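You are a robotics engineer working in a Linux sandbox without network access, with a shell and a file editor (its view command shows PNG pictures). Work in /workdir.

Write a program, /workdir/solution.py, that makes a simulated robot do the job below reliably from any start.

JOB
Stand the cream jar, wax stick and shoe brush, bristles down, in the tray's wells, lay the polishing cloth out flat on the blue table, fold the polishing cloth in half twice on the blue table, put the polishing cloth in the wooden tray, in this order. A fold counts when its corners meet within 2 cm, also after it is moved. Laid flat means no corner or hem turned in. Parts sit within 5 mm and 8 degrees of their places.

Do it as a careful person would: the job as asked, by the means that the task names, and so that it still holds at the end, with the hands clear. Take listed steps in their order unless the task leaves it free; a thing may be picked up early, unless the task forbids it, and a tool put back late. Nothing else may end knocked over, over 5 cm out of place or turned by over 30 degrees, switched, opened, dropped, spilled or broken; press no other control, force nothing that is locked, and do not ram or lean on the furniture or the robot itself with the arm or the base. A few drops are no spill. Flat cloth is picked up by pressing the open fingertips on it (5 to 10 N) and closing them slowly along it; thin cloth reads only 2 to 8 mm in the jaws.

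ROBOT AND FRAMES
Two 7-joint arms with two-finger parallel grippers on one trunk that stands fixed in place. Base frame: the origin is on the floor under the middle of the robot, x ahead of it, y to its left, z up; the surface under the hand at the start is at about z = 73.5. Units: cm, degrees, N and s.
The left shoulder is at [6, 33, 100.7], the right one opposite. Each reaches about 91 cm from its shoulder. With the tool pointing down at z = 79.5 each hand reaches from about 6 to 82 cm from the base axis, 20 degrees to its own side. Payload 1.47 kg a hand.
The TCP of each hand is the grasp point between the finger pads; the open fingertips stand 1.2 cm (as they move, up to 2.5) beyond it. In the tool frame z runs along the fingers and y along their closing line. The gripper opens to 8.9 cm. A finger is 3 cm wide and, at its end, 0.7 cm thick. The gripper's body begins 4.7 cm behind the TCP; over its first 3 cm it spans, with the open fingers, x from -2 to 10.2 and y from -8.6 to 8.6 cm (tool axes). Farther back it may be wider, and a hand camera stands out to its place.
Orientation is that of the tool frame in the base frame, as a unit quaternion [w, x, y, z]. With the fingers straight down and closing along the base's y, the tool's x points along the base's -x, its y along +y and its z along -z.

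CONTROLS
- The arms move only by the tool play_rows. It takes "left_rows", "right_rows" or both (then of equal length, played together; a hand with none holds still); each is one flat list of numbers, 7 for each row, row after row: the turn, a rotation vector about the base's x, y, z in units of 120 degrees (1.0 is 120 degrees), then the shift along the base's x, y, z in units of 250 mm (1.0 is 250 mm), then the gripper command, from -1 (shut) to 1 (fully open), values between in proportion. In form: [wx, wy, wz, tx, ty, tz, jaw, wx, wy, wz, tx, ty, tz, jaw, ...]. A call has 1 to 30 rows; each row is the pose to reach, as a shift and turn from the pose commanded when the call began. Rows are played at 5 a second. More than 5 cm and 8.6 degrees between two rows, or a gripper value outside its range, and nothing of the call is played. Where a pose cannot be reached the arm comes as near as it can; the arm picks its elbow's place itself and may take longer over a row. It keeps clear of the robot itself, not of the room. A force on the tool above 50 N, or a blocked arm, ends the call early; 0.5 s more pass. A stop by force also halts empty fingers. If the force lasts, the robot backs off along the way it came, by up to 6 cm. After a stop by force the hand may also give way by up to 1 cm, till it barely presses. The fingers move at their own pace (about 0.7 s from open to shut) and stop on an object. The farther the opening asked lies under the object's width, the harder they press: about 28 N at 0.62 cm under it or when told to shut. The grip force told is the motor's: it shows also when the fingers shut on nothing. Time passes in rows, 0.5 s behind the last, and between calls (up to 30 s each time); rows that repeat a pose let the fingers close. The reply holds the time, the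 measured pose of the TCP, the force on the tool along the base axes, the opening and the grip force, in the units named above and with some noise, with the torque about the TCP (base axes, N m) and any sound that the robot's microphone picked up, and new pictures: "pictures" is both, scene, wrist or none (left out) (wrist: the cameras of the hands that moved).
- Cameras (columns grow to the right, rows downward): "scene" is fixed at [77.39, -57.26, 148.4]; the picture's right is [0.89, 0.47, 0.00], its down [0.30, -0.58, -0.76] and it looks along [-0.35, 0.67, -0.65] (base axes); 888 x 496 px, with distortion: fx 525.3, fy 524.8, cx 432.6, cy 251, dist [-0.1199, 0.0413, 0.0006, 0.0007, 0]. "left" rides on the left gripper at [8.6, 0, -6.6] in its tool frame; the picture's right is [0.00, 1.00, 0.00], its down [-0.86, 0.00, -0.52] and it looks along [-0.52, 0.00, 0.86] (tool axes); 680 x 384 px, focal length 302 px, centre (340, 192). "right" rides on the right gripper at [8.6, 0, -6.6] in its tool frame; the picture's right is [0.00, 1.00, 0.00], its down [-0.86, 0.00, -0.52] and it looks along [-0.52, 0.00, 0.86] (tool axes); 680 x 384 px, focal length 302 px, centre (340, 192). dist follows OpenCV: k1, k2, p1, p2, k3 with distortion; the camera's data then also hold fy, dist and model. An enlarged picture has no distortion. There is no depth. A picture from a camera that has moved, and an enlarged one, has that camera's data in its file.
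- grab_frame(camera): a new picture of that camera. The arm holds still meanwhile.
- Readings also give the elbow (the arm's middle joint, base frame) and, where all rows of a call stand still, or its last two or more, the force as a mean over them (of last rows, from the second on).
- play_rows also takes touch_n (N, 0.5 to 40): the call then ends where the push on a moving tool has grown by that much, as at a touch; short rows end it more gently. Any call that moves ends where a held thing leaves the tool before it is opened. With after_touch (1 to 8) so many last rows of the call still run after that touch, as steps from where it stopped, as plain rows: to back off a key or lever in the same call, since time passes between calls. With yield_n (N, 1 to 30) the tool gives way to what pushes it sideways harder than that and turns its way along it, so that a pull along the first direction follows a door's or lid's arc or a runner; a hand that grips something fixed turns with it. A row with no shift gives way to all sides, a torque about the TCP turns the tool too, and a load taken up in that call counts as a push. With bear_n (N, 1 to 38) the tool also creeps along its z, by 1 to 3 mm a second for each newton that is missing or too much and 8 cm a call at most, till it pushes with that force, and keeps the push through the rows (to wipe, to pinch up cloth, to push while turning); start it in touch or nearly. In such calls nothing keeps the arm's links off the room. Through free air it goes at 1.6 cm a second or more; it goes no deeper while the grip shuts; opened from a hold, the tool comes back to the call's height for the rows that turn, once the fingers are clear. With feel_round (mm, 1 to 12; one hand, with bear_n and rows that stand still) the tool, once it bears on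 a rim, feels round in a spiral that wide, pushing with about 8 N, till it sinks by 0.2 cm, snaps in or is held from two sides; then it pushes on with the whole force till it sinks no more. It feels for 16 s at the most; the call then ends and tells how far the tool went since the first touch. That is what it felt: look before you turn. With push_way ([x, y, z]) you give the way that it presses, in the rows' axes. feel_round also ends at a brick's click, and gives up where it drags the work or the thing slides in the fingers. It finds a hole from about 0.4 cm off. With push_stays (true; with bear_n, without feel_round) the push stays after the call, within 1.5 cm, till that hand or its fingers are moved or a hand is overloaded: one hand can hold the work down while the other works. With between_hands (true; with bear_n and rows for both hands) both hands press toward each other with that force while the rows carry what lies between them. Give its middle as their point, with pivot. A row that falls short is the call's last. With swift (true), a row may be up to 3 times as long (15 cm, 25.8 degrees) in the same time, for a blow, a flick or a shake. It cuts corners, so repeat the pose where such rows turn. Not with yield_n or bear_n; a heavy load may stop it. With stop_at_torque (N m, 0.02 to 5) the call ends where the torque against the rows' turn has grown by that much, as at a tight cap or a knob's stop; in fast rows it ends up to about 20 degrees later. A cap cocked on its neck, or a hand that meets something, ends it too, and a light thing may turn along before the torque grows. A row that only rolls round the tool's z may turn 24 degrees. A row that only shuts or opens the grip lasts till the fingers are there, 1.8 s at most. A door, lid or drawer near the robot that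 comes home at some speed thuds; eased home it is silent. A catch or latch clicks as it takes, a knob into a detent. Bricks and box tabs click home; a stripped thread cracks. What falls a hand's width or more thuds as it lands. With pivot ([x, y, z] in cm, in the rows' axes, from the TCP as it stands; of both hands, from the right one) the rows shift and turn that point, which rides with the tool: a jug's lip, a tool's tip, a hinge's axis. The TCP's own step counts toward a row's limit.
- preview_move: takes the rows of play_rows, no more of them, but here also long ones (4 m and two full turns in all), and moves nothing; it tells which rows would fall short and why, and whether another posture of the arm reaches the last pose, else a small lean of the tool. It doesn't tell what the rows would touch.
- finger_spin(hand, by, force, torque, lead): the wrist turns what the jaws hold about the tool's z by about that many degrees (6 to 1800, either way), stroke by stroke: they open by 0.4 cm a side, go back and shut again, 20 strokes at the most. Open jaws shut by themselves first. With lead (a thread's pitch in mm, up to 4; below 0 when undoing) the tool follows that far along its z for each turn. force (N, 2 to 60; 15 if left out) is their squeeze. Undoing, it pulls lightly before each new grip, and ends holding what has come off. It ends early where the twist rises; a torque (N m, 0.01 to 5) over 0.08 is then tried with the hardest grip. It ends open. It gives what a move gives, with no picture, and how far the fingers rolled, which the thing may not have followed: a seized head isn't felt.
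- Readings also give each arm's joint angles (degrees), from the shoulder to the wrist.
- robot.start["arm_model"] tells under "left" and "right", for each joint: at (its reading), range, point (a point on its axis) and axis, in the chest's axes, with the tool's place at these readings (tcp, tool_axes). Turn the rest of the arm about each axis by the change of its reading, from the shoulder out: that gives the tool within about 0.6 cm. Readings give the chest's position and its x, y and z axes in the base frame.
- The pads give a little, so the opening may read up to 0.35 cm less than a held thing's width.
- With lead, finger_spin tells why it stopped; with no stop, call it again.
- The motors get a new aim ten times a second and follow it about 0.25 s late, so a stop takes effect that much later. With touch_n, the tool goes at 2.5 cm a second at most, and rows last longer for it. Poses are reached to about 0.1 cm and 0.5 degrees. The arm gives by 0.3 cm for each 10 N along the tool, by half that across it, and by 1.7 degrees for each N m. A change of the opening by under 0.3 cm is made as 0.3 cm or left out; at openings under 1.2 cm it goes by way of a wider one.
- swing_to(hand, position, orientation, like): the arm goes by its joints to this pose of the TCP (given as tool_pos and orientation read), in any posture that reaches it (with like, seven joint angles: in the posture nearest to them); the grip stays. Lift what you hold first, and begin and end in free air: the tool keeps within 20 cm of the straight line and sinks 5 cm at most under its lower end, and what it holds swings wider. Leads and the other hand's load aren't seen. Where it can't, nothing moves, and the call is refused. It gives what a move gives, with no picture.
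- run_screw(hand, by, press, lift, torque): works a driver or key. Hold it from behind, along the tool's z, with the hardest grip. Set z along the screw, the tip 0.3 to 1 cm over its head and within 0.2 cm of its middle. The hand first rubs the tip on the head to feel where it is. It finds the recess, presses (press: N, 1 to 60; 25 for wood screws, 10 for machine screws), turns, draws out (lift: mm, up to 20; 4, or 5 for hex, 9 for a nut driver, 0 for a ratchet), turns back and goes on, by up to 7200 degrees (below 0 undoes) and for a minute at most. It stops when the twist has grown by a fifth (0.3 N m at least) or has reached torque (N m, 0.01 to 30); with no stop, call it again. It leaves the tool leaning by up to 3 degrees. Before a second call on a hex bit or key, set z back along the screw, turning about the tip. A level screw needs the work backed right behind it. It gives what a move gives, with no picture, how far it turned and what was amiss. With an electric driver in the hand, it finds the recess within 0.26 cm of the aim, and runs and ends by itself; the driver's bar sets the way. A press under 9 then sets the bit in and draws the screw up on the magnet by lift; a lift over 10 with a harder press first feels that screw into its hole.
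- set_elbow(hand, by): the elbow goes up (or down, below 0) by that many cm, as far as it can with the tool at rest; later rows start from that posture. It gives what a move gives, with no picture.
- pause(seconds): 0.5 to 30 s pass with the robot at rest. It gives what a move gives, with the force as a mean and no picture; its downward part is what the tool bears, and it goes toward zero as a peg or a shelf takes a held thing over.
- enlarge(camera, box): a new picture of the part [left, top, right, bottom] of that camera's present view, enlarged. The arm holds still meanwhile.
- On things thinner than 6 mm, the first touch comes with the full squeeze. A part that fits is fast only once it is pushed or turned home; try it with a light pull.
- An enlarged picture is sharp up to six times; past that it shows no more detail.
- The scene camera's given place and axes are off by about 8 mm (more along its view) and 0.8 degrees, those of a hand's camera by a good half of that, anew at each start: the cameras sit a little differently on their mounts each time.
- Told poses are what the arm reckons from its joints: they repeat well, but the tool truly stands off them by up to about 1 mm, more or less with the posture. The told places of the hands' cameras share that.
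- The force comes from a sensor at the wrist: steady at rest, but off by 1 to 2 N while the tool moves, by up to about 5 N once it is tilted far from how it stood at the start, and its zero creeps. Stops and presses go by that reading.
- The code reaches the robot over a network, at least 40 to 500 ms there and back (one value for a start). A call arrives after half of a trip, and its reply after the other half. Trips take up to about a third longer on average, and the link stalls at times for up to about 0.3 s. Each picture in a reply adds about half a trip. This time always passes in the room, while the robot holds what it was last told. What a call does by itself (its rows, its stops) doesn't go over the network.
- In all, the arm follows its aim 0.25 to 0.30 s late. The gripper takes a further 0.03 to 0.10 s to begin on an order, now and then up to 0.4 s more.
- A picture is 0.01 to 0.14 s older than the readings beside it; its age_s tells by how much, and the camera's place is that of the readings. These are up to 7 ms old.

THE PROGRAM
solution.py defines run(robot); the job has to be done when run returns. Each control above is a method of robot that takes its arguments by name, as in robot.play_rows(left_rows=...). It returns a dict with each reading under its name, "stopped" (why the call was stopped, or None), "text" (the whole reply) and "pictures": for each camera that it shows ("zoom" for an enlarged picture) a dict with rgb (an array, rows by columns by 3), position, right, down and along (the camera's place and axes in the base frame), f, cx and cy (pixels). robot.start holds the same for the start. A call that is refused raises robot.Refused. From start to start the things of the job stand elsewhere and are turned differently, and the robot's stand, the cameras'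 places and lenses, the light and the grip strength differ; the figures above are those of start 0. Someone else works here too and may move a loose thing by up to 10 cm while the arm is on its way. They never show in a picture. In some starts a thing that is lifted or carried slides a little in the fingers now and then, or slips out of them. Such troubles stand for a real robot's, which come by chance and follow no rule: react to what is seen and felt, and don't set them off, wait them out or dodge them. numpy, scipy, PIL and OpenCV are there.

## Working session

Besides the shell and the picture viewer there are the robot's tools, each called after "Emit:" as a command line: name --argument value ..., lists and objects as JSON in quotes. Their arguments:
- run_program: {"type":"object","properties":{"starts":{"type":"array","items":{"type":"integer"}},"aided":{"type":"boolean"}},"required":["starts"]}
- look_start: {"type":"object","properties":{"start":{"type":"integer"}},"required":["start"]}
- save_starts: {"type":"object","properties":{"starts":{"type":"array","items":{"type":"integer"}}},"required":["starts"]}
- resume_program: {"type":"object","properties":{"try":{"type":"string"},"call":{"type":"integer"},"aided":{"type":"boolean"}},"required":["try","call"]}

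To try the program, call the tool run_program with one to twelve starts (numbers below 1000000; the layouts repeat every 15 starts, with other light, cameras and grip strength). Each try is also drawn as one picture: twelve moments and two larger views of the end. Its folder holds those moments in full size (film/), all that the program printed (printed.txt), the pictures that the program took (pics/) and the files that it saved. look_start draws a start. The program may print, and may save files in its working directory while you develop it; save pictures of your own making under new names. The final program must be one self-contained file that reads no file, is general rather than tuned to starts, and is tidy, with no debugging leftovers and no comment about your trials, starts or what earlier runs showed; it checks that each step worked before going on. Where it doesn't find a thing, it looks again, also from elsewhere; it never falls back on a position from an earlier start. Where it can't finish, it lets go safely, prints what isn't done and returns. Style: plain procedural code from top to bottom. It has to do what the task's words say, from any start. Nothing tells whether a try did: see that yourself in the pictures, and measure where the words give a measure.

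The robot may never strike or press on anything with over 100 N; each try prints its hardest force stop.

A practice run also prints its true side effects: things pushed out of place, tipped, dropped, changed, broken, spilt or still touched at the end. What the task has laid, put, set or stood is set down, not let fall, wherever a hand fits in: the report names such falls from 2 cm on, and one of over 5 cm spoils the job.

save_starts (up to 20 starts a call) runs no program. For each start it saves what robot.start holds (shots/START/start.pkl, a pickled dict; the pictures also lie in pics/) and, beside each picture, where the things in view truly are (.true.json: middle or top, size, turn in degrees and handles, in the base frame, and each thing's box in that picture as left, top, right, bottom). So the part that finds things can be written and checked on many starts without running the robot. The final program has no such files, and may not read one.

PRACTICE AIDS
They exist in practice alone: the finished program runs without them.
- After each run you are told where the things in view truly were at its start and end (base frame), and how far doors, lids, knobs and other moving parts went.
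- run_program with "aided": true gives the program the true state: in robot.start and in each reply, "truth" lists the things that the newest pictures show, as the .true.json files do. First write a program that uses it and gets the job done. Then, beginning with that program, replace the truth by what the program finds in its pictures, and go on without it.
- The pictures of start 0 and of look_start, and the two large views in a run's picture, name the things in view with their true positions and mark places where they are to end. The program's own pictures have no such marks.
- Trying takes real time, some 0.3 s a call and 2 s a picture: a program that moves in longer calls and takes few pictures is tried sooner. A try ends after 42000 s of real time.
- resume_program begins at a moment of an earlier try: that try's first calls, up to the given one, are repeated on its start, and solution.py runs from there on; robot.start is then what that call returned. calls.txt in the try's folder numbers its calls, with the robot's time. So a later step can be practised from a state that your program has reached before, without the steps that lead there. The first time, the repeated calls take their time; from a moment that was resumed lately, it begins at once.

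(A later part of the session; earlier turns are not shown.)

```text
start 109: the program ran to its end; ended at 635 s after 283 calls; force stops 0; side effects: none; picture: runs/092_start109/film.png
truly, at the start (base frame, cm): shoe brush middle [74.9, 19.0, 75.2], turned 50.0 degrees; cream jar middle [66.7, 6.1, 75.5], turned 164.0 degrees; wax stick middle [69.4, 30.2, 76.4], turned -64.0 degrees; polishing cloth middle [76.6, -6.1, 75.2], its own corners [[73.5, 3.8, 73.6], [76.9, -4.7, 73.6], [86.9, -15.0, 73.4], [70.6, -2.5, 73.8]], 20% lying open; blue table top [59.0, 5.5, 73.5], turned 0.0 degrees; wooden tray top [48.5, 25.0, 74.1], turned -90.0 degrees; guide plate middle [29.0, 64.5, 75.3], turned -90.0 degrees; top plate middle [37.2, 64.5, 75.8], turned -90.0 degrees; rib rest middle [29.0, 64.5, 74.1], turned -90.0 degrees; medium punch middle [33.2, 49.0, 76.5], turned -90.0 degrees; medium punch middle [37.6, 49.0, 76.5], turned -90.0 degrees; ninth strap end middle [58.6, -33.8, 82.3], turned to 125.0 degrees (shut 0.0, open 125.0); small punch middle [35.4, 45.0, 76.5], turned -90.0 degrees; large punch middle [42.0, 49.0, 76.5], turned -90.0 degrees; small punch middle [39.8, 45.0, 76.5], turned -90.0 degrees; die base middle [46.5, 64.5, 78.6], turned -90.0 degrees
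truly, at the end (base frame, cm): shoe brush middle [61.8, 29.7, 75.8], turned 90.0 degrees; cream jar middle [61.8, 22.0, 76.1], turned 75.0 degrees; wax stick middle [61.8, 17.2, 77.0], turned -154.0 degrees; polishing cloth middle [49.1, 25.2, 74.5], its own corners [[42.5, 32.5, 74.8], [42.1, 32.1, 74.2], [42.1, 31.9, 74.5], [42.1, 32.4, 74.7]], 25% lying open; blue table top [59.0, 5.5, 73.5], turned 0.0 degrees; wooden tray top [48.5, 25.0, 74.1], turned -90.0 degrees; small punch middle [35.4, 45.0, 76.5], turned -90.0 degrees; small punch middle [39.8, 45.0, 76.5], turned -90.0 degrees; medium punch middle [37.6, 49.0, 76.5], turned -90.0 degrees; small punch middle [44.2, 45.0, 76.5], turned -90.0 degrees; medium punch middle [33.2, 49.0, 76.5], turned -90.0 degrees; large punch middle [42.0, 49.0, 76.5], turned -90.0 degrees; medium punch middle [46.4, 49.0, 76.5], turned -90.0 degrees; medium punch middle [48.6, 45.0, 76.5], turned -90.0 degrees; punch rack middle [42.0, 47.0, 74.6], turned -90.0 degrees; small punch middle [50.8, 49.0, 76.5], turned -90.0 degrees
truly, parts that move: ninth strap end turns from 0 (shut) to 125 (open) degrees: 125 at the start, 125 to 125 on the way, 125 at the end; eighth strap end turns from 0 (shut) to 125 (open) degrees: 125 at the start, 125 to 125 on the way, 125 at the end; seventh strap end turns from 0 (shut) to 125 (open) degrees: 125 at the start, 125 to 125 on the way, 125 at the end; sixth strap end turns from 0 (shut) to 125 (open) degrees: 125 at the start, 125 to 125 on the way, 125 at the end; fourth strap end turns from 0 (shut) to 125 (open) degrees: 125 at the start, 125 to 125 on the way, 125 at the end; fifth strap end turns from 0 (shut) to 125 (open) degrees: 125 at the start, 125 to 125 on the way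, 125 at the end; first strap end turns from 0 (shut) to 125 (open) degrees: 125 at the start, 125 to 125 on the way, 125 at the end; second strap end turns from 0 (shut) to 125 (open) degrees: 125 at the start, 125 to 125 on the way, 125 at the end

start 110: the program ran to its end; ended at 587 s after 275 calls; force stops 0; side effects: none; picture: runs/092_start110/film.png
truly, at the start (base frame, cm): shoe brush middle [73.2, 22.4, 75.2], turned 158.0 degrees; cream jar middle [67.4, 2.7, 75.5], turned -8.0 degrees; wax stick middle [73.4, 12.5, 76.4], turned -149.0 degrees; polishing cloth middle [78.1, -8.3, 75.5], its own corners [[72.6, 1.1, 73.6], [76.4, -8.7, 73.6], [87.0, -17.2, 69.8], [72.0, -7.4, 73.6]], 24% lying open; blue table top [59.0, 0.5, 73.5], turned 0.0 degrees; wooden tray top [48.5, 20.0, 74.1], turned -90.0 degrees; ninth strap end middle [58.6, -38.8, 82.3], turned to 125.0 degrees (shut 0.0, open 125.0); wooden tray middle [52.0, 20.0, 74.8], turned -90.0 degrees; first strap end middle [62.2, -38.3, 82.2], turned to 125.0 degrees (shut 0.0, open 125.0); second strap end middle [64.5, -38.3, 82.2], turned to 125.0 degrees (shut 0.0, open 125.0); small punch middle [44.2, 40.0, 76.5], turned -90.0 degrees; small punch middle [39.8, 40.0, 76.5], turned -90.0 degrees; third strap end middle [67.0, -38.7, 82.2], turned to 125.0 degrees (shut 0.0, open 125.0); medium punch middle [48.6, 40.0, 76.5], turned -90.0 degrees; small punch middle [35.4, 40.0, 76.5], turned -90.0 degrees; eighth strap end middle [58.6, -45.2, 82.3], turned to 125.0 degrees (shut 0.0, open 125.0)
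truly, at the end (base frame, cm): shoe brush middle [61.9, 24.6, 75.8], turned 90.0 degrees; cream jar middle [61.9, 16.9, 76.1], turned -160.0 degrees; wax stick middle [61.8, 12.3, 77.0], turned 121.0 degrees; polishing cloth middle [48.9, 20.1, 74.6], its own corners [[41.9, 27.1, 74.4], [41.9, 27.2, 74.2], [42.1, 27.0, 74.9], [42.1, 27.0, 74.7]], 25% lying open; blue table top [59.0, 0.5, 73.5], turned 0.0 degrees; wooden tray top [48.5, 20.0, 74.1], turned -90.0 degrees; small punch middle [35.4, 40.0, 76.5], turned -90.0 degrees; small punch middle [39.8, 40.0, 76.5], turned -90.0 degrees; medium punch middle [37.6, 44.0, 76.5], turned -90.0 degrees; medium punch middle [33.2, 44.0, 76.5], turned -90.0 degrees; small punch middle [44.2, 40.0, 76.5], turned -90.0 degrees; large punch middle [42.0, 44.0, 76.5], turned -90.0 degrees; medium punch middle [46.4, 44.0, 76.5], turned -90.0 degrees; medium punch middle [48.6, 40.0, 76.5], turned -90.0 degrees; small punch middle [50.8, 44.0, 76.5], turned -90.0 degrees; punch rack middle [42.0, 42.0, 74.6], turned -90.0 degrees
truly, parts that move: ninth strap end turns from 0 (shut) to 125 (open) degrees: 125 at the start, 125 to 125 on the way, 125 at the end; first strap end turns from 0 (shut) to 125 (open) degrees: 125 at the start, 125 to 125 on the way, 125 at the end; second strap end turns from 0 (shut) to 125 (open) degrees: 125 at the start, 125 to 125 on the way, 125 at the end; third strap end turns from 0 (shut) to 125 (open) degrees: 125 at the start, 125 to 125 on the way, 125 at the end; eighth strap end turns from 0 (shut) to 125 (open) degrees: 125 at the start, 125 to 125 on the way, 125 at the end; fourth strap end turns from 0 (shut) to 125 (open) degrees: 125 at the start, 125 to 125 on the way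, 125 at the end; fifth strap end turns from 0 (shut) to 125 (open) degrees: 125 at the start, 125 to 125 on the way, 125 at the end; seventh strap end turns from 0 (shut) to 125 (open) degrees: 125 at the start, 125 to 125 on the way, 125 at the end

start 111: the program ran to its end; ended at 1381 s after 636 calls; force stops 0; side effects: none; picture: runs/092_start111/film.png
truly, at the start (base frame, cm): shoe brush middle [70.6, 18.2, 75.2], turned 96.0 degrees; cream jar middle [77.8, 26.6, 75.5], turned 10.0 degrees; wax stick middle [66.6, -8.1, 76.5], turned -152.0 degrees; polishing cloth middle [70.0, -10.6, 75.5], its own corners [[71.4, 2.1, 73.6], [71.2, -10.1, 73.6], [77.7, -22.3, 73.6], [61.8, -7.9, 73.6]], 32% lying open; blue table top [59.0, 0.5, 73.5], turned 0.0 degrees; wooden tray top [48.5, 20.0, 74.1], turned -90.0 degrees; small punch middle [39.8, 40.0, 76.5], turned -90.0 degrees; small punch middle [44.2, 40.0, 76.5], turned -90.0 degrees; small punch middle [35.4, 40.0, 76.5], turned -90.0 degrees; medium punch middle [48.6, 40.0, 76.5], turned -90.0 degrees; wooden tray middle [52.0, 20.0, 74.8], turned -90.0 degrees; medium punch middle [37.6, 44.0, 76.5], turned -90.0 degrees; large punch middle [42.0, 44.0, 76.5], turned -90.0 degrees; medium punch middle [46.4, 44.0, 76.5], turned -90.0 degrees; medium punch middle [33.2, 44.0, 76.5], turned -90.0 degrees; punch rack middle [42.0, 42.0, 74.6], turned -90.0 degrees
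truly, at the end (base frame, cm): shoe brush middle [61.8, 24.5, 75.8], turned 90.0 degrees; cream jar middle [61.8, 16.9, 76.1], turned -20.0 degrees; wax stick middle [61.8, 12.1, 77.0], turned 149.0 degrees; polishing cloth middle [48.9, 20.1, 74.5], its own corners [[42.3, 27.2, 74.8], [42.2, 26.8, 74.7], [42.2, 27.2, 75.2], [42.2, 27.4, 75.0]], 25% lying open; blue table top [59.0, 0.5, 73.5], turned 0.0 degrees; wooden tray top [48.5, 20.0, 74.1], turned -90.0 degrees; small punch middle [35.4, 40.0, 76.5], turned -90.0 degrees; small punch middle [39.8, 40.0, 76.5], turned -90.0 degrees; medium punch middle [37.6, 44.0, 76.5], turned -90.0 degrees; medium punch middle [33.2, 44.0, 76.5], turned -90.0 degrees; small punch middle [44.2, 40.0, 76.5], turned -90.0 degrees; large punch middle [42.0, 44.0, 76.5], turned -90.0 degrees; medium punch middle [46.4, 44.0, 76.5], turned -90.0 degrees; medium punch middle [48.6, 40.0, 76.5], turned -90.0 degrees; small punch middle [50.8, 44.0, 76.5], turned -90.0 degrees; punch rack middle [42.0, 42.0, 74.6], turned -90.0 degrees
truly, parts that move: eighth strap end turns from 0 (shut) to 125 (open) degrees: 125 at the start, 125 to 125 on the way, 125 at the end; fifth strap end turns from 0 (shut) to 125 (open) degrees: 125 at the start, 125 to 125 on the way, 125 at the end; seventh strap end turns from 0 (shut) to 125 (open) degrees: 125 at the start, 125 to 125 on the way, 125 at the end; sixth strap end turns from 0 (shut) to 125 (open) degrees: 125 at the start, 125 to 125 on the way, 125 at the end; ninth strap end turns from 0 (shut) to 125 (open) degrees: 125 at the start, 125 to 125 on the way, 125 at the end; first strap end turns from 0 (shut) to 125 (open) degrees: 125 at the start, 125 to 125 on the way,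 125 at the end; second strap end turns from 0 (shut) to 125 (open) degrees: 125 at the start, 125 to 125 on the way, 125 at the end; third strap end turns from 0 (shut) to 125 (open) degrees: 125 at the start, 125 to 125 on the way, 125 at the end

start 112: the program ran to its end; ended at 1082 s after 510 calls; force stops 0; side effects: none; picture: runs/092_start112/film.png
truly, at the start (base frame, cm): shoe brush middle [73.6, 15.7, 75.2], turned 111.0 degrees; cream jar middle [70.8, 6.2, 75.5], turned 71.0 degrees; wax stick middle [68.9, 25.0, 76.4], turned 7.0 degrees; polishing cloth middle [68.4, -8.8, 75.2], its own corners [[69.4, 3.1, 74.0], [70.0, -6.5, 73.6], [77.3, -18.2, 74.8], [60.7, -5.8, 73.6]], 27% lying open; blue table top [59.0, 0.5, 73.5], turned 0.0 degrees; wooden tray top [48.5, 20.0, 74.1], turned -90.0 degrees; top plate middle [37.2, 59.5, 75.8], turned -90.0 degrees; guide plate middle [29.0, 59.5, 75.3], turned -90.0 degrees; ninth strap end middle [58.6, -38.8, 82.3], turned to 125.0 degrees (shut 0.0, open 125.0); first strap end middle [62.2, -38.3, 82.2], turned to 125.0 degrees (shut 0.0, open 125.0); medium punch middle [33.2, 44.0, 76.5], turned -90.0 degrees; medium punch middle [37.6, 44.0, 76.5], turned -90.0 degrees; die base middle [46.5, 59.5, 78.6], turned -90.0 degrees; second strap end middle [64.5, -38.3, 82.2], turned to 125.0 degrees (shut 0.0, open 125.0); large punch middle [42.0, 44.0, 76.5], turned -90.0 degrees; small punch middle [35.4, 40.0, 76.5], turned -90.0 degrees
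truly, at the end (base frame, cm): shoe brush middle [61.8, 24.7, 75.8], turned 90.0 degrees; cream jar middle [61.7, 17.1, 76.1], turned -19.0 degrees; wax stick middle [61.8, 12.1, 77.0], turned -83.0 degrees; polishing cloth middle [48.8, 20.2, 74.6], its own corners [[42.3, 27.2, 74.2], [42.1, 27.4, 74.4], [42.0, 27.3, 74.6], [42.4, 27.4, 75.5]], 25% lying open; blue table top [59.0, 0.5, 73.5], turned 0.0 degrees; wooden tray top [48.5, 20.0, 74.1], turned -90.0 degrees; small punch middle [35.4, 40.0, 76.5], turned -90.0 degrees; small punch middle [39.8, 40.0, 76.5], turned -90.0 degrees; medium punch middle [37.6, 44.0, 76.5], turned -90.0 degrees; medium punch middle [33.2, 44.0, 76.5], turned -90.0 degrees; small punch middle [44.2, 40.0, 76.5], turned -90.0 degrees; large punch middle [42.0, 44.0, 76.5], turned -90.0 degrees; medium punch middle [46.4, 44.0, 76.5], turned -90.0 degrees; medium punch middle [48.6, 40.0, 76.5], turned -90.0 degrees; small punch middle [50.8, 44.0, 76.5], turned -90.0 degrees; punch rack middle [42.0, 42.0, 74.6], turned -90.0 degrees
truly, parts that move: ninth strap end turns from 0 (shut) to 125 (open) degrees: 125 at the start, 125 to 125 on the way, 125 at the end; first strap end turns from 0 (shut) to 125 (open) degrees: 125 at the start, 125 to 125 on the way, 125 at the end; second strap end turns from 0 (shut) to 125 (open) degrees: 125 at the start, 125 to 125 on the way, 125 at the end; eighth strap end turns from 0 (shut) to 125 (open) degrees: 125 at the start, 125 to 125 on the way, 125 at the end; fourth strap end turns from 0 (shut) to 125 (open) degrees: 125 at the start, 125 to 125 on the way, 125 at the end; fifth strap end turns from 0 (shut) to 125 (open) degrees: 125 at the start, 125 to 125 on the way,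 125 at the end; seventh strap end turns from 0 (shut) to 125 (open) degrees: 125 at the start, 125 to 125 on the way, 125 at the end; sixth strap end turns from 0 (shut) to 125 (open) degrees: 125 at the start, 125 to 125 on the way, 125 at the end

start 113: the program ran to its end; ended at 714 s after 314 calls; force stops 0; side effects: none; picture: runs/092_start113/film.png
truly, at the start (base frame, cm): shoe brush middle [74.1, 33.0, 75.2], turned 0.0 degrees; cream jar middle [76.7, 25.4, 75.5], turned 70.0 degrees; wax stick middle [67.9, -3.2, 76.4], turned -76.0 degrees; polishing cloth middle [75.5, -14.8, 75.8], its own corners [[79.1, -4.2, 73.8], [73.7, -15.1, 73.6], [82.7, -23.8, 74.2], [74.1, -9.1, 75.7]], 17% lying open; blue table top [59.0, 0.5, 73.5], turned 0.0 degrees; wooden tray top [48.5, 20.0, 74.1], turned -90.0 degrees; top plate middle [37.2, 59.5, 75.8], turned -90.0 degrees; guide plate middle [29.0, 59.5, 75.3], turned -90.0 degrees; rib rest middle [29.0, 59.5, 74.1], turned -90.0 degrees; medium punch middle [33.2, 44.0, 76.5], turned -90.0 degrees; medium punch middle [37.6, 44.0, 76.5], turned -90.0 degrees; die base middle [46.5, 59.5, 78.6], turned -90.0 degrees; eighth strap end middle [58.6, -45.2, 82.3], turned to 125.0 degrees (shut 0.0, open 125.0); large punch middle [42.0, 44.0, 76.5], turned -90.0 degrees; small punch middle [35.4, 40.0, 76.5], turned -90.0 degrees; seventh strap end middle [62.9, -45.6, 82.2], turned to 125.0 degrees (shut 0.0, open 125.0)
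truly, at the end (base frame, cm): shoe brush middle [61.7, 24.9, 75.8], turned 90.0 degrees; cream jar middle [61.8, 17.0, 76.1], turned 55.0 degrees; wax stick middle [61.8, 12.2, 77.0], turned -165.0 degrees; polishing cloth middle [48.8, 20.2, 74.5], its own corners [[42.1, 26.9, 74.4], [42.3, 27.0, 74.3], [42.1, 27.5, 74.9], [41.9, 27.5, 74.6]], 26% lying open; blue table top [59.0, 0.5, 73.5], turned 0.0 degrees; wooden tray top [48.5, 20.0, 74.1], turned -90.0 degrees; small punch middle [35.4, 40.0, 76.5], turned -90.0 degrees; small punch middle [39.8, 40.0, 76.5], turned -90.0 degrees; medium punch middle [37.6, 44.0, 76.5], turned -90.0 degrees; medium punch middle [33.2, 44.0, 76.5], turned -90.0 degrees; small punch middle [44.2, 40.0, 76.5], turned -90.0 degrees; large punch middle [42.0, 44.0, 76.5], turned -90.0 degrees; medium punch middle [46.4, 44.0, 76.5], turned -90.0 degrees; medium punch middle [48.6, 40.0, 76.5], turned -90.0 degrees; small punch middle [50.8, 44.0, 76.5], turned -90.0 degrees; punch rack middle [42.0, 42.0, 74.6], turned -90.0 degrees
truly, parts that move: eighth strap end turns from 0 (shut) to 125 (open) degrees: 125 at the start, 125 to 125 on the way, 125 at the end; seventh strap end turns from 0 (shut) to 125 (open) degrees: 125 at the start, 125 to 125 on the way, 125 at the end; ninth strap end turns from 0 (shut) to 125 (open) degrees: 125 at the start, 125 to 125 on the way, 125 at the end; first strap end turns from 0 (shut) to 125 (open) degrees: 125 at the start, 125 to 125 on the way, 125 at the end; second strap end turns from 0 (shut) to 125 (open) degrees: 125 at the start, 125 to 125 on the way, 125 at the end; third strap end turns from 0 (shut) to 125 (open) degrees: 125 at the start, 125 to 125 on the way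, 125 at the end; fourth strap end turns from 0 (shut) to 125 (open) degrees: 125 at the start, 125 to 125 on the way, 125 at the end; fifth strap end turns from 0 (shut) to 125 (open) degrees: 125 at the start, 125 to 125 on the way, 125 at the end
```

```bash
cd /workdir && md5sum solution.py && wc -l solution.py && ls runs | tail -14 && ls runs/092_start111 && ls runs/092_start111/pics | wc -l && head -30 runs/092_start111/calls.txt | cut -c1-250
```

```text
80793e2b8d5989953409efd59d1a0df8  solution.py
2016 solution.py
090_start99
091_start98
092_start102
092_start103
092_start104
092_start105
092_start106
092_start107
092_start108
092_start109
092_start110
092_start111
092_start112
092_start113
calls.txt
film
film.png
pics
printed.txt
solution.py
312
1 6.7 s play_rows
2 8.1 s play_rows
3 10.4 s play_rows
4 10.6 s grab_frame
5 10.9 s grab_frame
6 13.6 s play_rows
7 17.9 s play_rows
8 19.1 s pause
9 23.2 s play_rows
10 23.4 s grab_frame
11 28.9 s play_rows
12 32.8 s play_rows
13 33.0 s grab_frame
14 36.9 s play_rows
15 37.0 s grab_frame
16 39.9 s play_rows
17 44.1 s play_rows
18 44.3 s grab_frame
19 47.6 s play_rows
20 47.7 s grab_frame
21 51.3 s play_rows
22 54.6 s swing_to
23 54.8 s grab_frame
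24 55.1 s grab_frame
25 60.5 s play_rows
26 64.1 s play_rows
27 64.3 s grab_frame
28 66.1 s play_rows
29 66.3 s grab_frame
30 68.8 s play_rows
```

```bash
cd /workdir && cat solution.py | sed -n 1,520p
```

```text
"""Stand the jar, wax stick and brush in the tray; spread, fold and stow the cloth.

Lengths are in cm and angles in degrees, in the robot's base frame.  A hand pose is
(position, heading of the tool's x axis, lean), where the lean is a horizontal vector
that tells which way and by how many degrees the fingers point off the vertical.
"""
import re
from itertools import islice, product

import cv2
import numpy as np
from scipy import ndimage
from scipy.optimize import least_squares
from scipy.spatial.distance import cdist
from scipy.spatial.transform import Rotation

HANDS = ("left", "right")
OTHER = {"left": "right", "right": "left"}
SIDE = {"left": 1.0, "right": -1.0}
SHOULDER = {"left": np.array([6.0, 33.0, 100.7]), "right": np.array([6.0, -33.0, 100.7])}
ARM_LENGTH, WRIST_BACK, WRIST_ASIDE = 64.9, 24.7, 7.6
FULL_OPEN, PINCH_WIDTH = 8.89, 4.0
CAMERA_IN_TOOL = np.array([8.6, 0.0, -6.6])
CAMERA_PITCH = 31.0
UP = np.array([0.0, 0.0, 1.0])

TRAY_SIZE, TRAY_HEIGHT, TRAY_FLOOR = (27.0, 20.0), 2.6, 0.6
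BAY_MIDDLE, BAY_SIZE = np.array([-3.5, 0.0]), 18.8
WELLS = {"cream jar": np.array([9.75, -3.05]), "wax stick": np.array([9.75, -7.8]),
         "shoe brush": np.array([9.75, 4.75])}
CLOTH_SIZE = 30.0

S = {}


# ---------------------------------------------------------------- geometry

def unit(v):
    v = np.asarray(v, float)
    return v / np.maximum(np.linalg.norm(v, axis=-1, keepdims=True), 1e-9)


def length(v):
    return np.linalg.norm(v, axis=-1)


def way(angle):
    return np.array([np.cos(np.radians(angle)), np.sin(np.radians(angle))])


def angle_of(v):
    return float(np.degrees(np.arctan2(v[1], v[0])))


def nearest_turn(angle, to, period=360.0):
    return angle + period * round((to - angle) / period)


def at_height(xy, height):
    """The point at this height over the table."""
    return np.array([xy[0], xy[1], S["z"] + height])


def about(axis, angle):
    return Rotation.from_rotvec(np.radians(angle) * np.asarray(axis, float)).as_matrix()


def rectangle(middle, size):
    return np.asarray(middle) + np.array([[-1, -1], [1, -1], [1, 1], [-1, 1]]) * np.asarray(size) / 2


def circle(middle, radius, count=24):
    return np.asarray(middle) + radius * way(np.arange(count) * 360 / count).T


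def lathe(*rings):
    return np.vstack([np.c_[circle((0, 0), radius, 20), np.full(20, z)] for radius, z in rings])


def tool_axes(heading, lean):
    leaning = Rotation.from_rotvec(np.radians([lean[1], -lean[0], 0.0])).as_matrix()
    return leaning @ about(UP, heading) @ np.diag([1.0, -1.0, -1.0])


def heading_and_lean(axes, near):
    z = axes[:, 2]
    lean = unit(z[:2]) * np.degrees(np.arctan2(length(z[:2]), -z[2]))
    x = Rotation.from_rotvec(np.radians([-lean[1], lean[0], 0.0])).apply(axes[:, 0])
    return nearest_turn(angle_of(x), near), lean


def pose(position, heading, lean=(0.0, 0.0)):
    return np.array(position, float), float(heading), np.array(lean, float)


def shifted(hand_pose, by):
    return pose(hand_pose[0] + by, hand_pose[1], hand_pose[2])


def tip_length(width):
    """How far the fingertips stand beyond the TCP at this opening."""
    return float(np.interp(width, [0, 1.5, 3, 5, 7, 8.9], [2.45, 2.5, 2.47, 2.3, 1.87, 1.25]))


def outward(hand, point):
    return angle_of(np.asarray(point)[:2] - SHOULDER[hand][:2])


def spare_reach(hand, hand_pose):
    """How much arm length is left at this pose; below zero it is out of reach."""
    position, heading, lean = hand_pose
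    if abs(heading - outward(hand, position)) > 158:
        return -99.0
    z = tool_axes(heading, lean)[:, 2]
    arm = position - WRIST_BACK * z - SHOULDER[hand]
    along = arm @ z
    return ARM_LENGTH - np.hypot(along, length(arm - along * z) - WRIST_ASIDE)


def reaching(hand, position, heading, lean=(0.0, 0.0), spare=1.0):
    """This pose, with the fingers leaning outward as far as is needed to reach it."""
    for extra in range(0, 60, 2):
        candidate = pose(position, heading, np.array(lean) + extra * way(outward(hand, position)))
        if spare_reach(hand, candidate) >= spare:
            break
    return candidate


# ---------------------------------------------------------------- room for the hand

def finger_points(width):
    tip = tip_length(width)
    return np.array([[x, side * (width / 2 + y), tip - back] for side in (-1, 1) for x in (-1.5, 0, 1.5)
                     for back, thick in ((0, 0.7), (1.5, 1.1), (3, 1.5), (5, 2.2)) for y in (0, thick)])


def body_points(width):
    knuckles = [[x, y * (width / 2 + 4.2), -4.7] for x in (-2, 2) for y in (-1, -0.6, 0, 0.6, 1)]
    camera = [[x, y, z] for x in (6, 8, 10.2) for y in (-4.7, -2.3, 0, 2.3, 4.7) for z in (-4.7, -8)]
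    return np.vstack([knuckles, camera, lathe((5.6, -8.0), (5.6, -15.0), (5.6, -25.0))[::2]])


def in_base(points, hand_pose):
    return hand_pose[0] + points @ tool_axes(*hand_pose[1:]).T


def hand_points(hand_pose, width=PINCH_WIDTH):
    return in_base(np.vstack([finger_points(width), body_points(width)]), hand_pose)


def intrusions(points):
    """How deep each point is in the space kept for things behind, left of and right of the table."""
    x, y, height = points[:, 0], points[:, 1], points[:, 2] - S["z"]
    (_, right), (far, left) = S["table"]
    return np.array([np.minimum(x - far, 2.0 * (height - 18.5)),
                     np.minimum(y - left - 5.5, 8.0 + 1.5 * np.maximum(x - far + 26.0, 0.0) - height),
                     np.minimum(right - 4.0 - y, 14.0 - height)])


def kept_clear(hand_pose, width):
    """This pose, pushed back toward the table as far as the hand intrudes on the surroundings."""
    if S["table"] is None:
        return hand_pose
    behind, left, right = np.maximum(intrusions(in_base(body_points(width), hand_pose)).max(1), 0.0)
    return shifted(hand_pose, [-behind, right - left, 0.0])


# ---------------------------------------------------------------- motion

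def tcp(hand):
    return np.array(S["now"][hand + "_tool_pos"], float)


def axes_now(hand):
    w, x, y, z = S["now"][hand + "_orientation"]
    return Rotation.from_quat([x, y, z, w]).as_matrix()


def pose_now(hand):
    roll = SIDE[hand] * S["now"][hand + "_joint angles"][6]
    return pose(tcp(hand), *heading_and_lean(axes_now(hand), outward(hand, tcp(hand)) + roll))


def opening(hand):
    return float(S["now"][hand + "_grip_width"])


def force(hand):
    return np.array(S["now"][hand + "_ft_force"], float)


def jaw_command(width):
    return float(np.clip(2 * width / FULL_OPEN - 1, -1, 1))


def play(rows, **options):
    """Play rows for one or both hands; tells whether the call was stopped early."""
    flat = {hand + "_rows": [float(v) for row in own for v in row] for hand, own in rows.items()}
    S["now"] = S["robot"].play_rows(pictures="none", **flat, **options)
    return bool(S["now"]["stopped"])


def spaced(paths, step):
    """The hands' paths with poses put in between, in step with each other and near enough to be rows."""
    track = {hand: [pose_now(hand)] for hand in paths}
    for leg in zip(*paths.values()):
        starts = [own[-1] for own in track.values()]
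        count = max(max(length(b[0] - a[0]) / step, np.hypot(b[1] - a[1], length(b[2] - a[2])) / 7.8)
                    for a, b in zip(starts, leg))
        count = max(1, int(np.ceil(count - 1e-6)))
        for own, a, b in zip(track.values(), starts, leg):
            own += [tuple(u + (v - u) * (i + 1) / count for u, v in zip(a, b)) for i in range(count)]
    return track


def rows_to(hand, poses, widths=None):
    """The rows that take this hand from where it is through these poses and openings."""
    origin, back = tcp(hand), axes_now(hand).T
    widths = [S["width"][hand]] * len(poses) if widths is None else widths
    return [[*Rotation.from_matrix(tool_axes(heading, lean) @ back).as_rotvec(degrees=True) / 120,
             *(position - origin) / 25, jaw_command(width)] for (position, heading, lean), width in zip(poses, widths)]


def reachable(paths):
    """Whether the arms can follow these paths together."""
    rows = {hand + "_rows": np.ravel(rows_to(hand, poses)).tolist() for hand, poses in paths.items()}
    try:
        text = S["robot"].preview_move(**rows)["text"]
    except S["robot"].Refused:
        return False
    return "fall short" not in text


def move(paths, step=4.0, widths=None, settle=1, **options):
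    """Take each hand through its list of poses, in step; tells whether it was stopped."""
    S["width"].update(widths or {})
    ahead = {hand: [kept_clear(own, S["width"][hand]) for own in poses[1:] + poses[-1:] * settle]
             for hand, poses in spaced(paths, step).items()}
    shortfalls = 0
    while all(ahead.values()):
        track = spaced(ahead, min(step + 0.5, 4.9))
        if play({hand: rows_to(hand, poses[1:31]) for hand, poses in track.items()}, **options):
            return True
        short = re.search(r"out of reach.*?row (\d+)", S["now"]["text"])
        shortfalls += short is not None
        if shortfalls > 3 or "the other arm" in S["now"]["text"]:
            return True
        ahead = {hand: poses[31 if short is None else int(short[1]) + 1:] for hand, poses in track.items()}
    return False


def unwind(hand):
    """Bring the elbow back over the line from shoulder to wrist if the arm has wound up; the tool stays."""
    like = [-SIDE[hand] * outward(hand, tcp(hand)), -10.0, 0.0, 124.0, 0.0, 35.0, 25.0]
    for _ in range(2):
        if -45 < S["now"][hand + "_joint angles"][2] < {"left": 40, "right": 12}[hand]:
            return
        try:
            S["now"] = S["robot"].swing_to(hand=hand, position=tcp(hand).tolist(), like=like,
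                                           orientation=S["now"][hand + "_orientation"])
            return
        except S["robot"].Refused:
            S["now"] = S["robot"].set_elbow(hand=hand, by=20.0)


def go(hand, *poses, width=None, **options):
    return move({hand: list(poses)}, widths=None if width is None else {hand: width}, **options)


def set_jaws(widths, rows=1, wait=2, **options):
    """Open or shut the fingers over so many rows, with the hands at rest."""
    ramp = {hand: np.linspace(opening(hand), width, rows + 1)[1:] for hand, width in widths.items()}
    S["width"].update(widths)
    return play({hand: [[0] * 6 + [jaw_command(w)] for w in [*own, *[own[-1]] * wait]]
                 for hand, own in ramp.items()}, **options)


def touch_down(hand, depth, push=3.0, step=0.3):
    """Lower the hand by at most this depth; tells whether it met something."""
    return go(hand, shifted(pose_now(hand), -depth * UP), step=step, settle=0, touch_n=push)


def parked(hand):
    return pose([36.0, SIDE[hand] * 47.0 - 5.0, S["z"] + 32.0], SIDE[hand] * 10.0)


def raised(hand, height):
    """The present pose, lifted to at least this height over the table."""
    position, heading, lean = pose_now(hand)
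    return reaching(hand, at_height(position, max(height, position[2] - S["z"])), heading, lean, spare=0.3)


def park(*hands):
    hands = [hand for hand in hands if length(tcp(hand) - parked(hand)[0]) > 2]
    if hands:
        move({hand: [raised(hand, 18.0), parked(hand)] for hand in hands}, step=4.8, settle=0)


def approach(hand, target, height):
    """A path to this pose that keeps at this height over the table on its way."""
    over = reaching(hand, at_height(target[0], max(height, target[0][2] - S["z"])), *target[1:], spare=0.3)
    return [raised(hand, height), over, target]


def travel(targets, widths=None, height=14.0):
    """Bring empty hands to these poses, keeping above the things on the table."""
    return move({hand: approach(hand, target, height) for hand, target in targets.items()}, step=4.8, widths=widths)


# ---------------------------------------------------------------- cameras

def take_picture(hand):
    """A picture from a hand's camera, with what is needed to measure in it."""
    reply = S["robot"].grab_frame(camera=hand)
    return prepare(reply["pictures"][hand], hand, opening(hand))


def prepare(raw, hand, width):
    rgb = np.ascontiguousarray(raw["rgb"])
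    picture = {"hand": hand, "width": width, "rgb": rgb, "f": raw["f"],
               "centre": np.array([raw["cx"], raw["cy"]]) - 0.5,
               "told_place": np.array(raw["position"], float),
               "told_axes": np.array([raw["right"], raw["down"], raw["along"]], float)}
    picture["log"] = np.log(cv2.GaussianBlur(rgb.astype(np.float32), (0, 0), 0.8) + 12)
    picture["clear"] = ~finger_mask(picture)
    return picture


def camera_of(picture, mount=None):
    """The camera's place and axes, corrected for how it sits on its mount."""
    mount = S["mount"][picture["hand"]] if mount is None else mount
    turn = Rotation.from_rotvec(np.radians(mount[3:])).as_matrix()
    return picture["told_place"] + mount[:3] @ picture["told_axes"], turn @ picture["told_axes"]


def project(picture, points, mount=None):
    place, axes = camera_of(picture, mount)
    seen = (np.asarray(points) - place) @ axes.T
    return seen[..., :2] / np.maximum(seen[..., 2:], 0.1) * picture["f"] + picture["centre"]


def on_level(picture, pixels, height):
    """Where the rays through these pixels meet the level at this height over the table."""
    place, axes = camera_of(picture)
    flat = (np.asarray(pixels, float) - picture["centre"]) / picture["f"]
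    rays = flat @ axes[:2] + axes[2]
    return place + rays * (S["z"] + height - place[2]) / np.minimum(rays[..., 2:], -0.05)


def sample(image, pixels):
    """The image's values at these pixels; zero outside it."""
    grid = np.asarray(pixels, np.float32).reshape(-1, pixels.shape[-2], 2)
    values = cv2.remap(np.asarray(image, np.float32), grid, None, cv2.INTER_LINEAR)
    return values.reshape(pixels.shape[:-1] + image.shape[2:])


def hull_mask(picture, points, grow=0):
    mask = np.zeros(picture["rgb"].shape[:2], np.uint8)
    pixels = np.clip(project(picture, points), -3000, 3000)
    cv2.fillConvexPoly(mask, cv2.convexHull(np.round(pixels).astype(np.int32)), 1)
    return (cv2.dilate(mask, np.ones((2 * grow + 1,) * 2, np.uint8)) if grow else mask) > 0


def finger_mask(picture):
    """The pixels that the camera's own fingers may cover."""
    right, down, along = picture["told_axes"]
    sin, cos = np.sin(np.radians(CAMERA_PITCH)), np.cos(np.radians(CAMERA_PITCH))
    axes = np.array([-cos * down - sin * along, right, cos * along - sin * down])
    half, tip = picture["width"] / 2, tip_length(picture["width"])
    mask = np.zeros(picture["rgb"].shape[:2], bool)
    for side in (-1, 1):
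        finger = np.array([[x, side * (half + y), tip - back] for x in (-1.5, 1.45)
                           for back, thick in ((0.1, 0.6), (1.5, 1.1), (5.0, 1.9), (6.2, 2.6)) for y in (0, thick)])
        mask |= hull_mask(picture, picture["told_place"] + (finger - CAMERA_IN_TOOL) @ axes,
                          grow=4 if S["mount"][picture["hand"]].any() else 16)
    return mask


def view_pose(xy, height, heading=0.0, slant=0.0):
    """The pose whose camera looks at this spot from this height, slanting back by so much."""
    lean = (CAMERA_PITCH - slant) * way(heading)
    place = at_height(np.asarray(xy[:2]) + height * np.tan(np.radians(slant)) * way(heading), height)
    return pose(place - tool_axes(heading, lean) @ CAMERA_IN_TOOL, heading, lean)


def hues(picture):
    """Per pixel: how much redder than green, and how much greener than blue."""
    log = picture["log"]
    return log[..., 0] - log[..., 1], log[..., 1] - log[..., 2]


def measure_cast(picture):
    """The camera's colour cast, from how the lit blue table looks in it."""
    warm, yellow = hues(picture)
    blue = picture["clear"] & (warm < -0.07) & (yellow < 0.12)
    if blue.sum() < 3000:
        return np.zeros(2)
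    lit = blue & (picture["log"][..., 2] >= np.percentile(picture["log"][..., 2][blue], 60))
    return (np.array([np.median(warm[lit]), np.median(yellow[lit])]) - [-0.23, -0.12]) * [0.4, 0.9]


def colours(picture):
    """Masks of the blue table, the yellow cloth, red, wood and pale things."""
    if "blue" not in picture:
        cast = S["cast"][picture["hand"]]
        warm, yellow = (hue - part for hue, part in zip(hues(picture), cast))
        clear = picture["clear"]
        picture["blue"] = clear & (warm < -0.035) & (yellow < 0.25)
        picture["red"] = clear & (warm > 0.12) & (warm - yellow > 0.2)
        picture["cloth"] = clear & (yellow > 0.45 + 0.45 * np.maximum(warm, 0))
        picture["glaring"] = clear & (picture["log"][..., 1] > 5.35) & (warm < 0.09)
        picture["not blue"] = clear & ((yellow > 0.24) | (picture["log"][..., 0] > 5.3) & (warm + yellow > 0.03))
        rest = clear & ~picture["blue"] & ~picture["cloth"] & ~picture["red"]
        picture["pale"] = rest & (warm < 0.13) & (yellow < 0.36) & (picture["log"][..., 1] > 4.2)
        picture["wood"] = rest & (warm > 0.04) & (yellow > 0.14)
    return picture


def find_edges(picture, points, tangents, reach):
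    """Look across a model's edge for the picture's edge: its pixels, normals and strength."""
    pixels = project(picture, points)
    along = unit(project(picture, points + 0.05 * tangents) - pixels)
    normals = along[:, ::-1] * [1, -1]
    steps = np.arange(-reach - 1.0, reach + 1.01, 0.5)
    lines = pixels[:, None] + normals[:, None] * steps[:, None]
    profile = sum(sample(picture["log"], lines + k * along[:, None]) for k in (-1.5, 0, 1.5)) / 3
    slope = np.diff(np.exp(profile / 2), axis=1)
    grey = slope.mean(2, keepdims=True)
    slope = np.hypot(grey[..., 0], 1.5 * length(slope - grey))
    middles = (steps[1:] + steps[:-1]) / 2
    peaks = (slope[:, 1:-1] >= slope[:, :-2]) & (slope[:, 1:-1] >= slope[:, 2:])
    best = np.argmax(peaks * slope[:, 1:-1] * np.exp(-0.7 * (middles[1:-1] / reach) ** 2), axis=1) + 1
    before, peak, after = (slope[np.arange(len(best)), best + k] for k in (-1, 0, 1))
    offset = middles[best] + 0.25 * np.clip((after - before) / np.maximum(2 * peak - before - after, 1e-6), -1, 1)
    seen = sample(picture["clear"], lines).min(1) > 0.99
    strength = np.clip((peak - 0.04) / 0.12, 0, 1) * peaks.any(1)
    return pixels + normals * offset[:, None], normals, np.where(seen, strength, -1.0)


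# ---------------------------------------------------------------- table and tray

def outline(corners, spacing):
    """Points along a closed polygon, with its direction at each."""
    points, tangents = [], []
    for a, b in zip(corners, np.roll(corners, -1, 0)):
        count = max(1, int(round(length(b - a) / spacing)))
        points += [a + (b - a) * (i + 0.5) / count for i in range(count)]
        tangents += [unit(b - a)] * count
    return np.array(points), np.array(tangents)


def tray_rims():
    rims = [outline(rectangle((0, 0), TRAY_SIZE), 1.0), outline(rectangle(BAY_MIDDLE, (BAY_SIZE,) * 2), 1.0),
            outline(rectangle(WELLS["shoe brush"], (3.8, 8.9)), 0.5),
            outline(circle(WELLS["cream jar"], 2.37), 1.0), outline(circle(WELLS["wax stick"], 1.27, 16), 1.0)]
    return [np.pad(np.vstack(part), ((0, 0), (0, 1))) for part in zip(*rims)]


def on_tray(points, height=TRAY_HEIGHT, tray=None):
    """Base coordinates of points that are given along the tray's own axes."""
    x, y, turn = S["tray"] if tray is None else tray
    points = np.asarray(points, float)[..., :2]
    return points @ about(UP, turn).T[:2] + [x, y, S["z"] + height]


def map_points(low, high, cell, height):
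    xs, ys = np.arange(low[0], high[0], cell), np.arange(low[1], high[1], cell)
    return np.stack(np.broadcast_arrays(xs[:, None], ys[None], S["z"] + height), -1)


def search_tray(pictures):
    """The tray's rough place and turn: where its rims meet the most edges."""
    cell = 0.25
    grid = map_points((25, -55), (95, 55), cell, TRAY_HEIGHT)
    slopes, seen = 0.0, 0.0
    for picture in pictures:
        pixels = project(picture, grid)
        clear = ndimage.minimum_filter(sample(picture["clear"], pixels), 7) > 0.99
        level = cv2.GaussianBlur(sample(picture["log"][..., 0], pixels), (0, 0), 1.0)
        slope = np.stack(np.gradient(level), -1)
        slopes = slopes + slope / np.hypot(length(slope), 0.04)[..., None] * clear[..., None]
        seen = seen + clear
    slopes = slopes / np.maximum(seen, 1)[..., None]
    points, tangents = tray_rims()
    outside = np.abs(points[:, :2] / TRAY_SIZE).max(1) > 0.499
    best = (-np.inf, None)
    for turn in np.arange(-180, 180, 2.0):
        spin = about(UP, turn)[:2, :2]
        cells = np.round(points[:, :2] @ spin.T / cell).astype(int) + 70
        normals = (tangents[:, [1, 0]] * [1, -1]) @ spin.T * np.where(outside, -1, 1)[:, None]
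        kernel = np.zeros((141, 141, 2), np.float32)
        np.add.at(kernel, tuple(cells.T), normals)
        score = sum(cv2.filter2D(slopes[..., k].astype(np.float32), -1, kernel[..., k],
                                 borderType=cv2.BORDER_CONSTANT) for k in (0, 1))
        if score.max() > best[0]:
            best = (score.max(), [*grid[np.unravel_index(score.argmax(), score.shape)][:2], turn])
    return np.array(best[1])


def fit_tray(pictures, tray, calibrate=False, reaches=(6, 4, 2.5, 2)):
    """Refine the tray's place, and the cameras' mounts if asked; also tells the share that fits."""
    points, tangents = tray_rims()
    hands = sorted({picture["hand"] for picture in pictures}) if calibrate else []
    start = np.concatenate([tray, *[S["mount"][hand] for hand in hands]])
    values = start.copy()

    def misfit(guess):
        mounts = {hand: guess[3 + 6 * i:9 + 6 * i] for i, hand in enumerate(hands)}
        rims = on_tray(points, tray=guess[:3])
        errors = [((project(picture, rims, mounts.get(picture["hand"])) - found) * normals).sum(1)
                  * np.maximum(strength, 0) for picture, (found, normals, strength) in zip(pictures, edges)]
        return np.concatenate([*errors, 0.1 * (guess[:3] - start[:3]), guess[3:]])

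    for reach in reaches:
        rims, turned = on_tray(points, tray=values[:3]), tangents @ about(UP, values[2]).T
        edges = [find_edges(picture, rims, turned, reach) for picture in pictures]
        values = least_squares(misfit, values, loss="cauchy", f_scale=reach / 4, max_nfev=12).x
        S["mount"].update({hand: values[3 + 6 * i:9 + 6 * i] for i, hand in enumerate(hands)})
    strength = np.concatenate([edge[2] for edge in edges])
    fits = (np.abs(misfit(values)[:len(strength)]) < 1.0) & (strength > 0.5)
```

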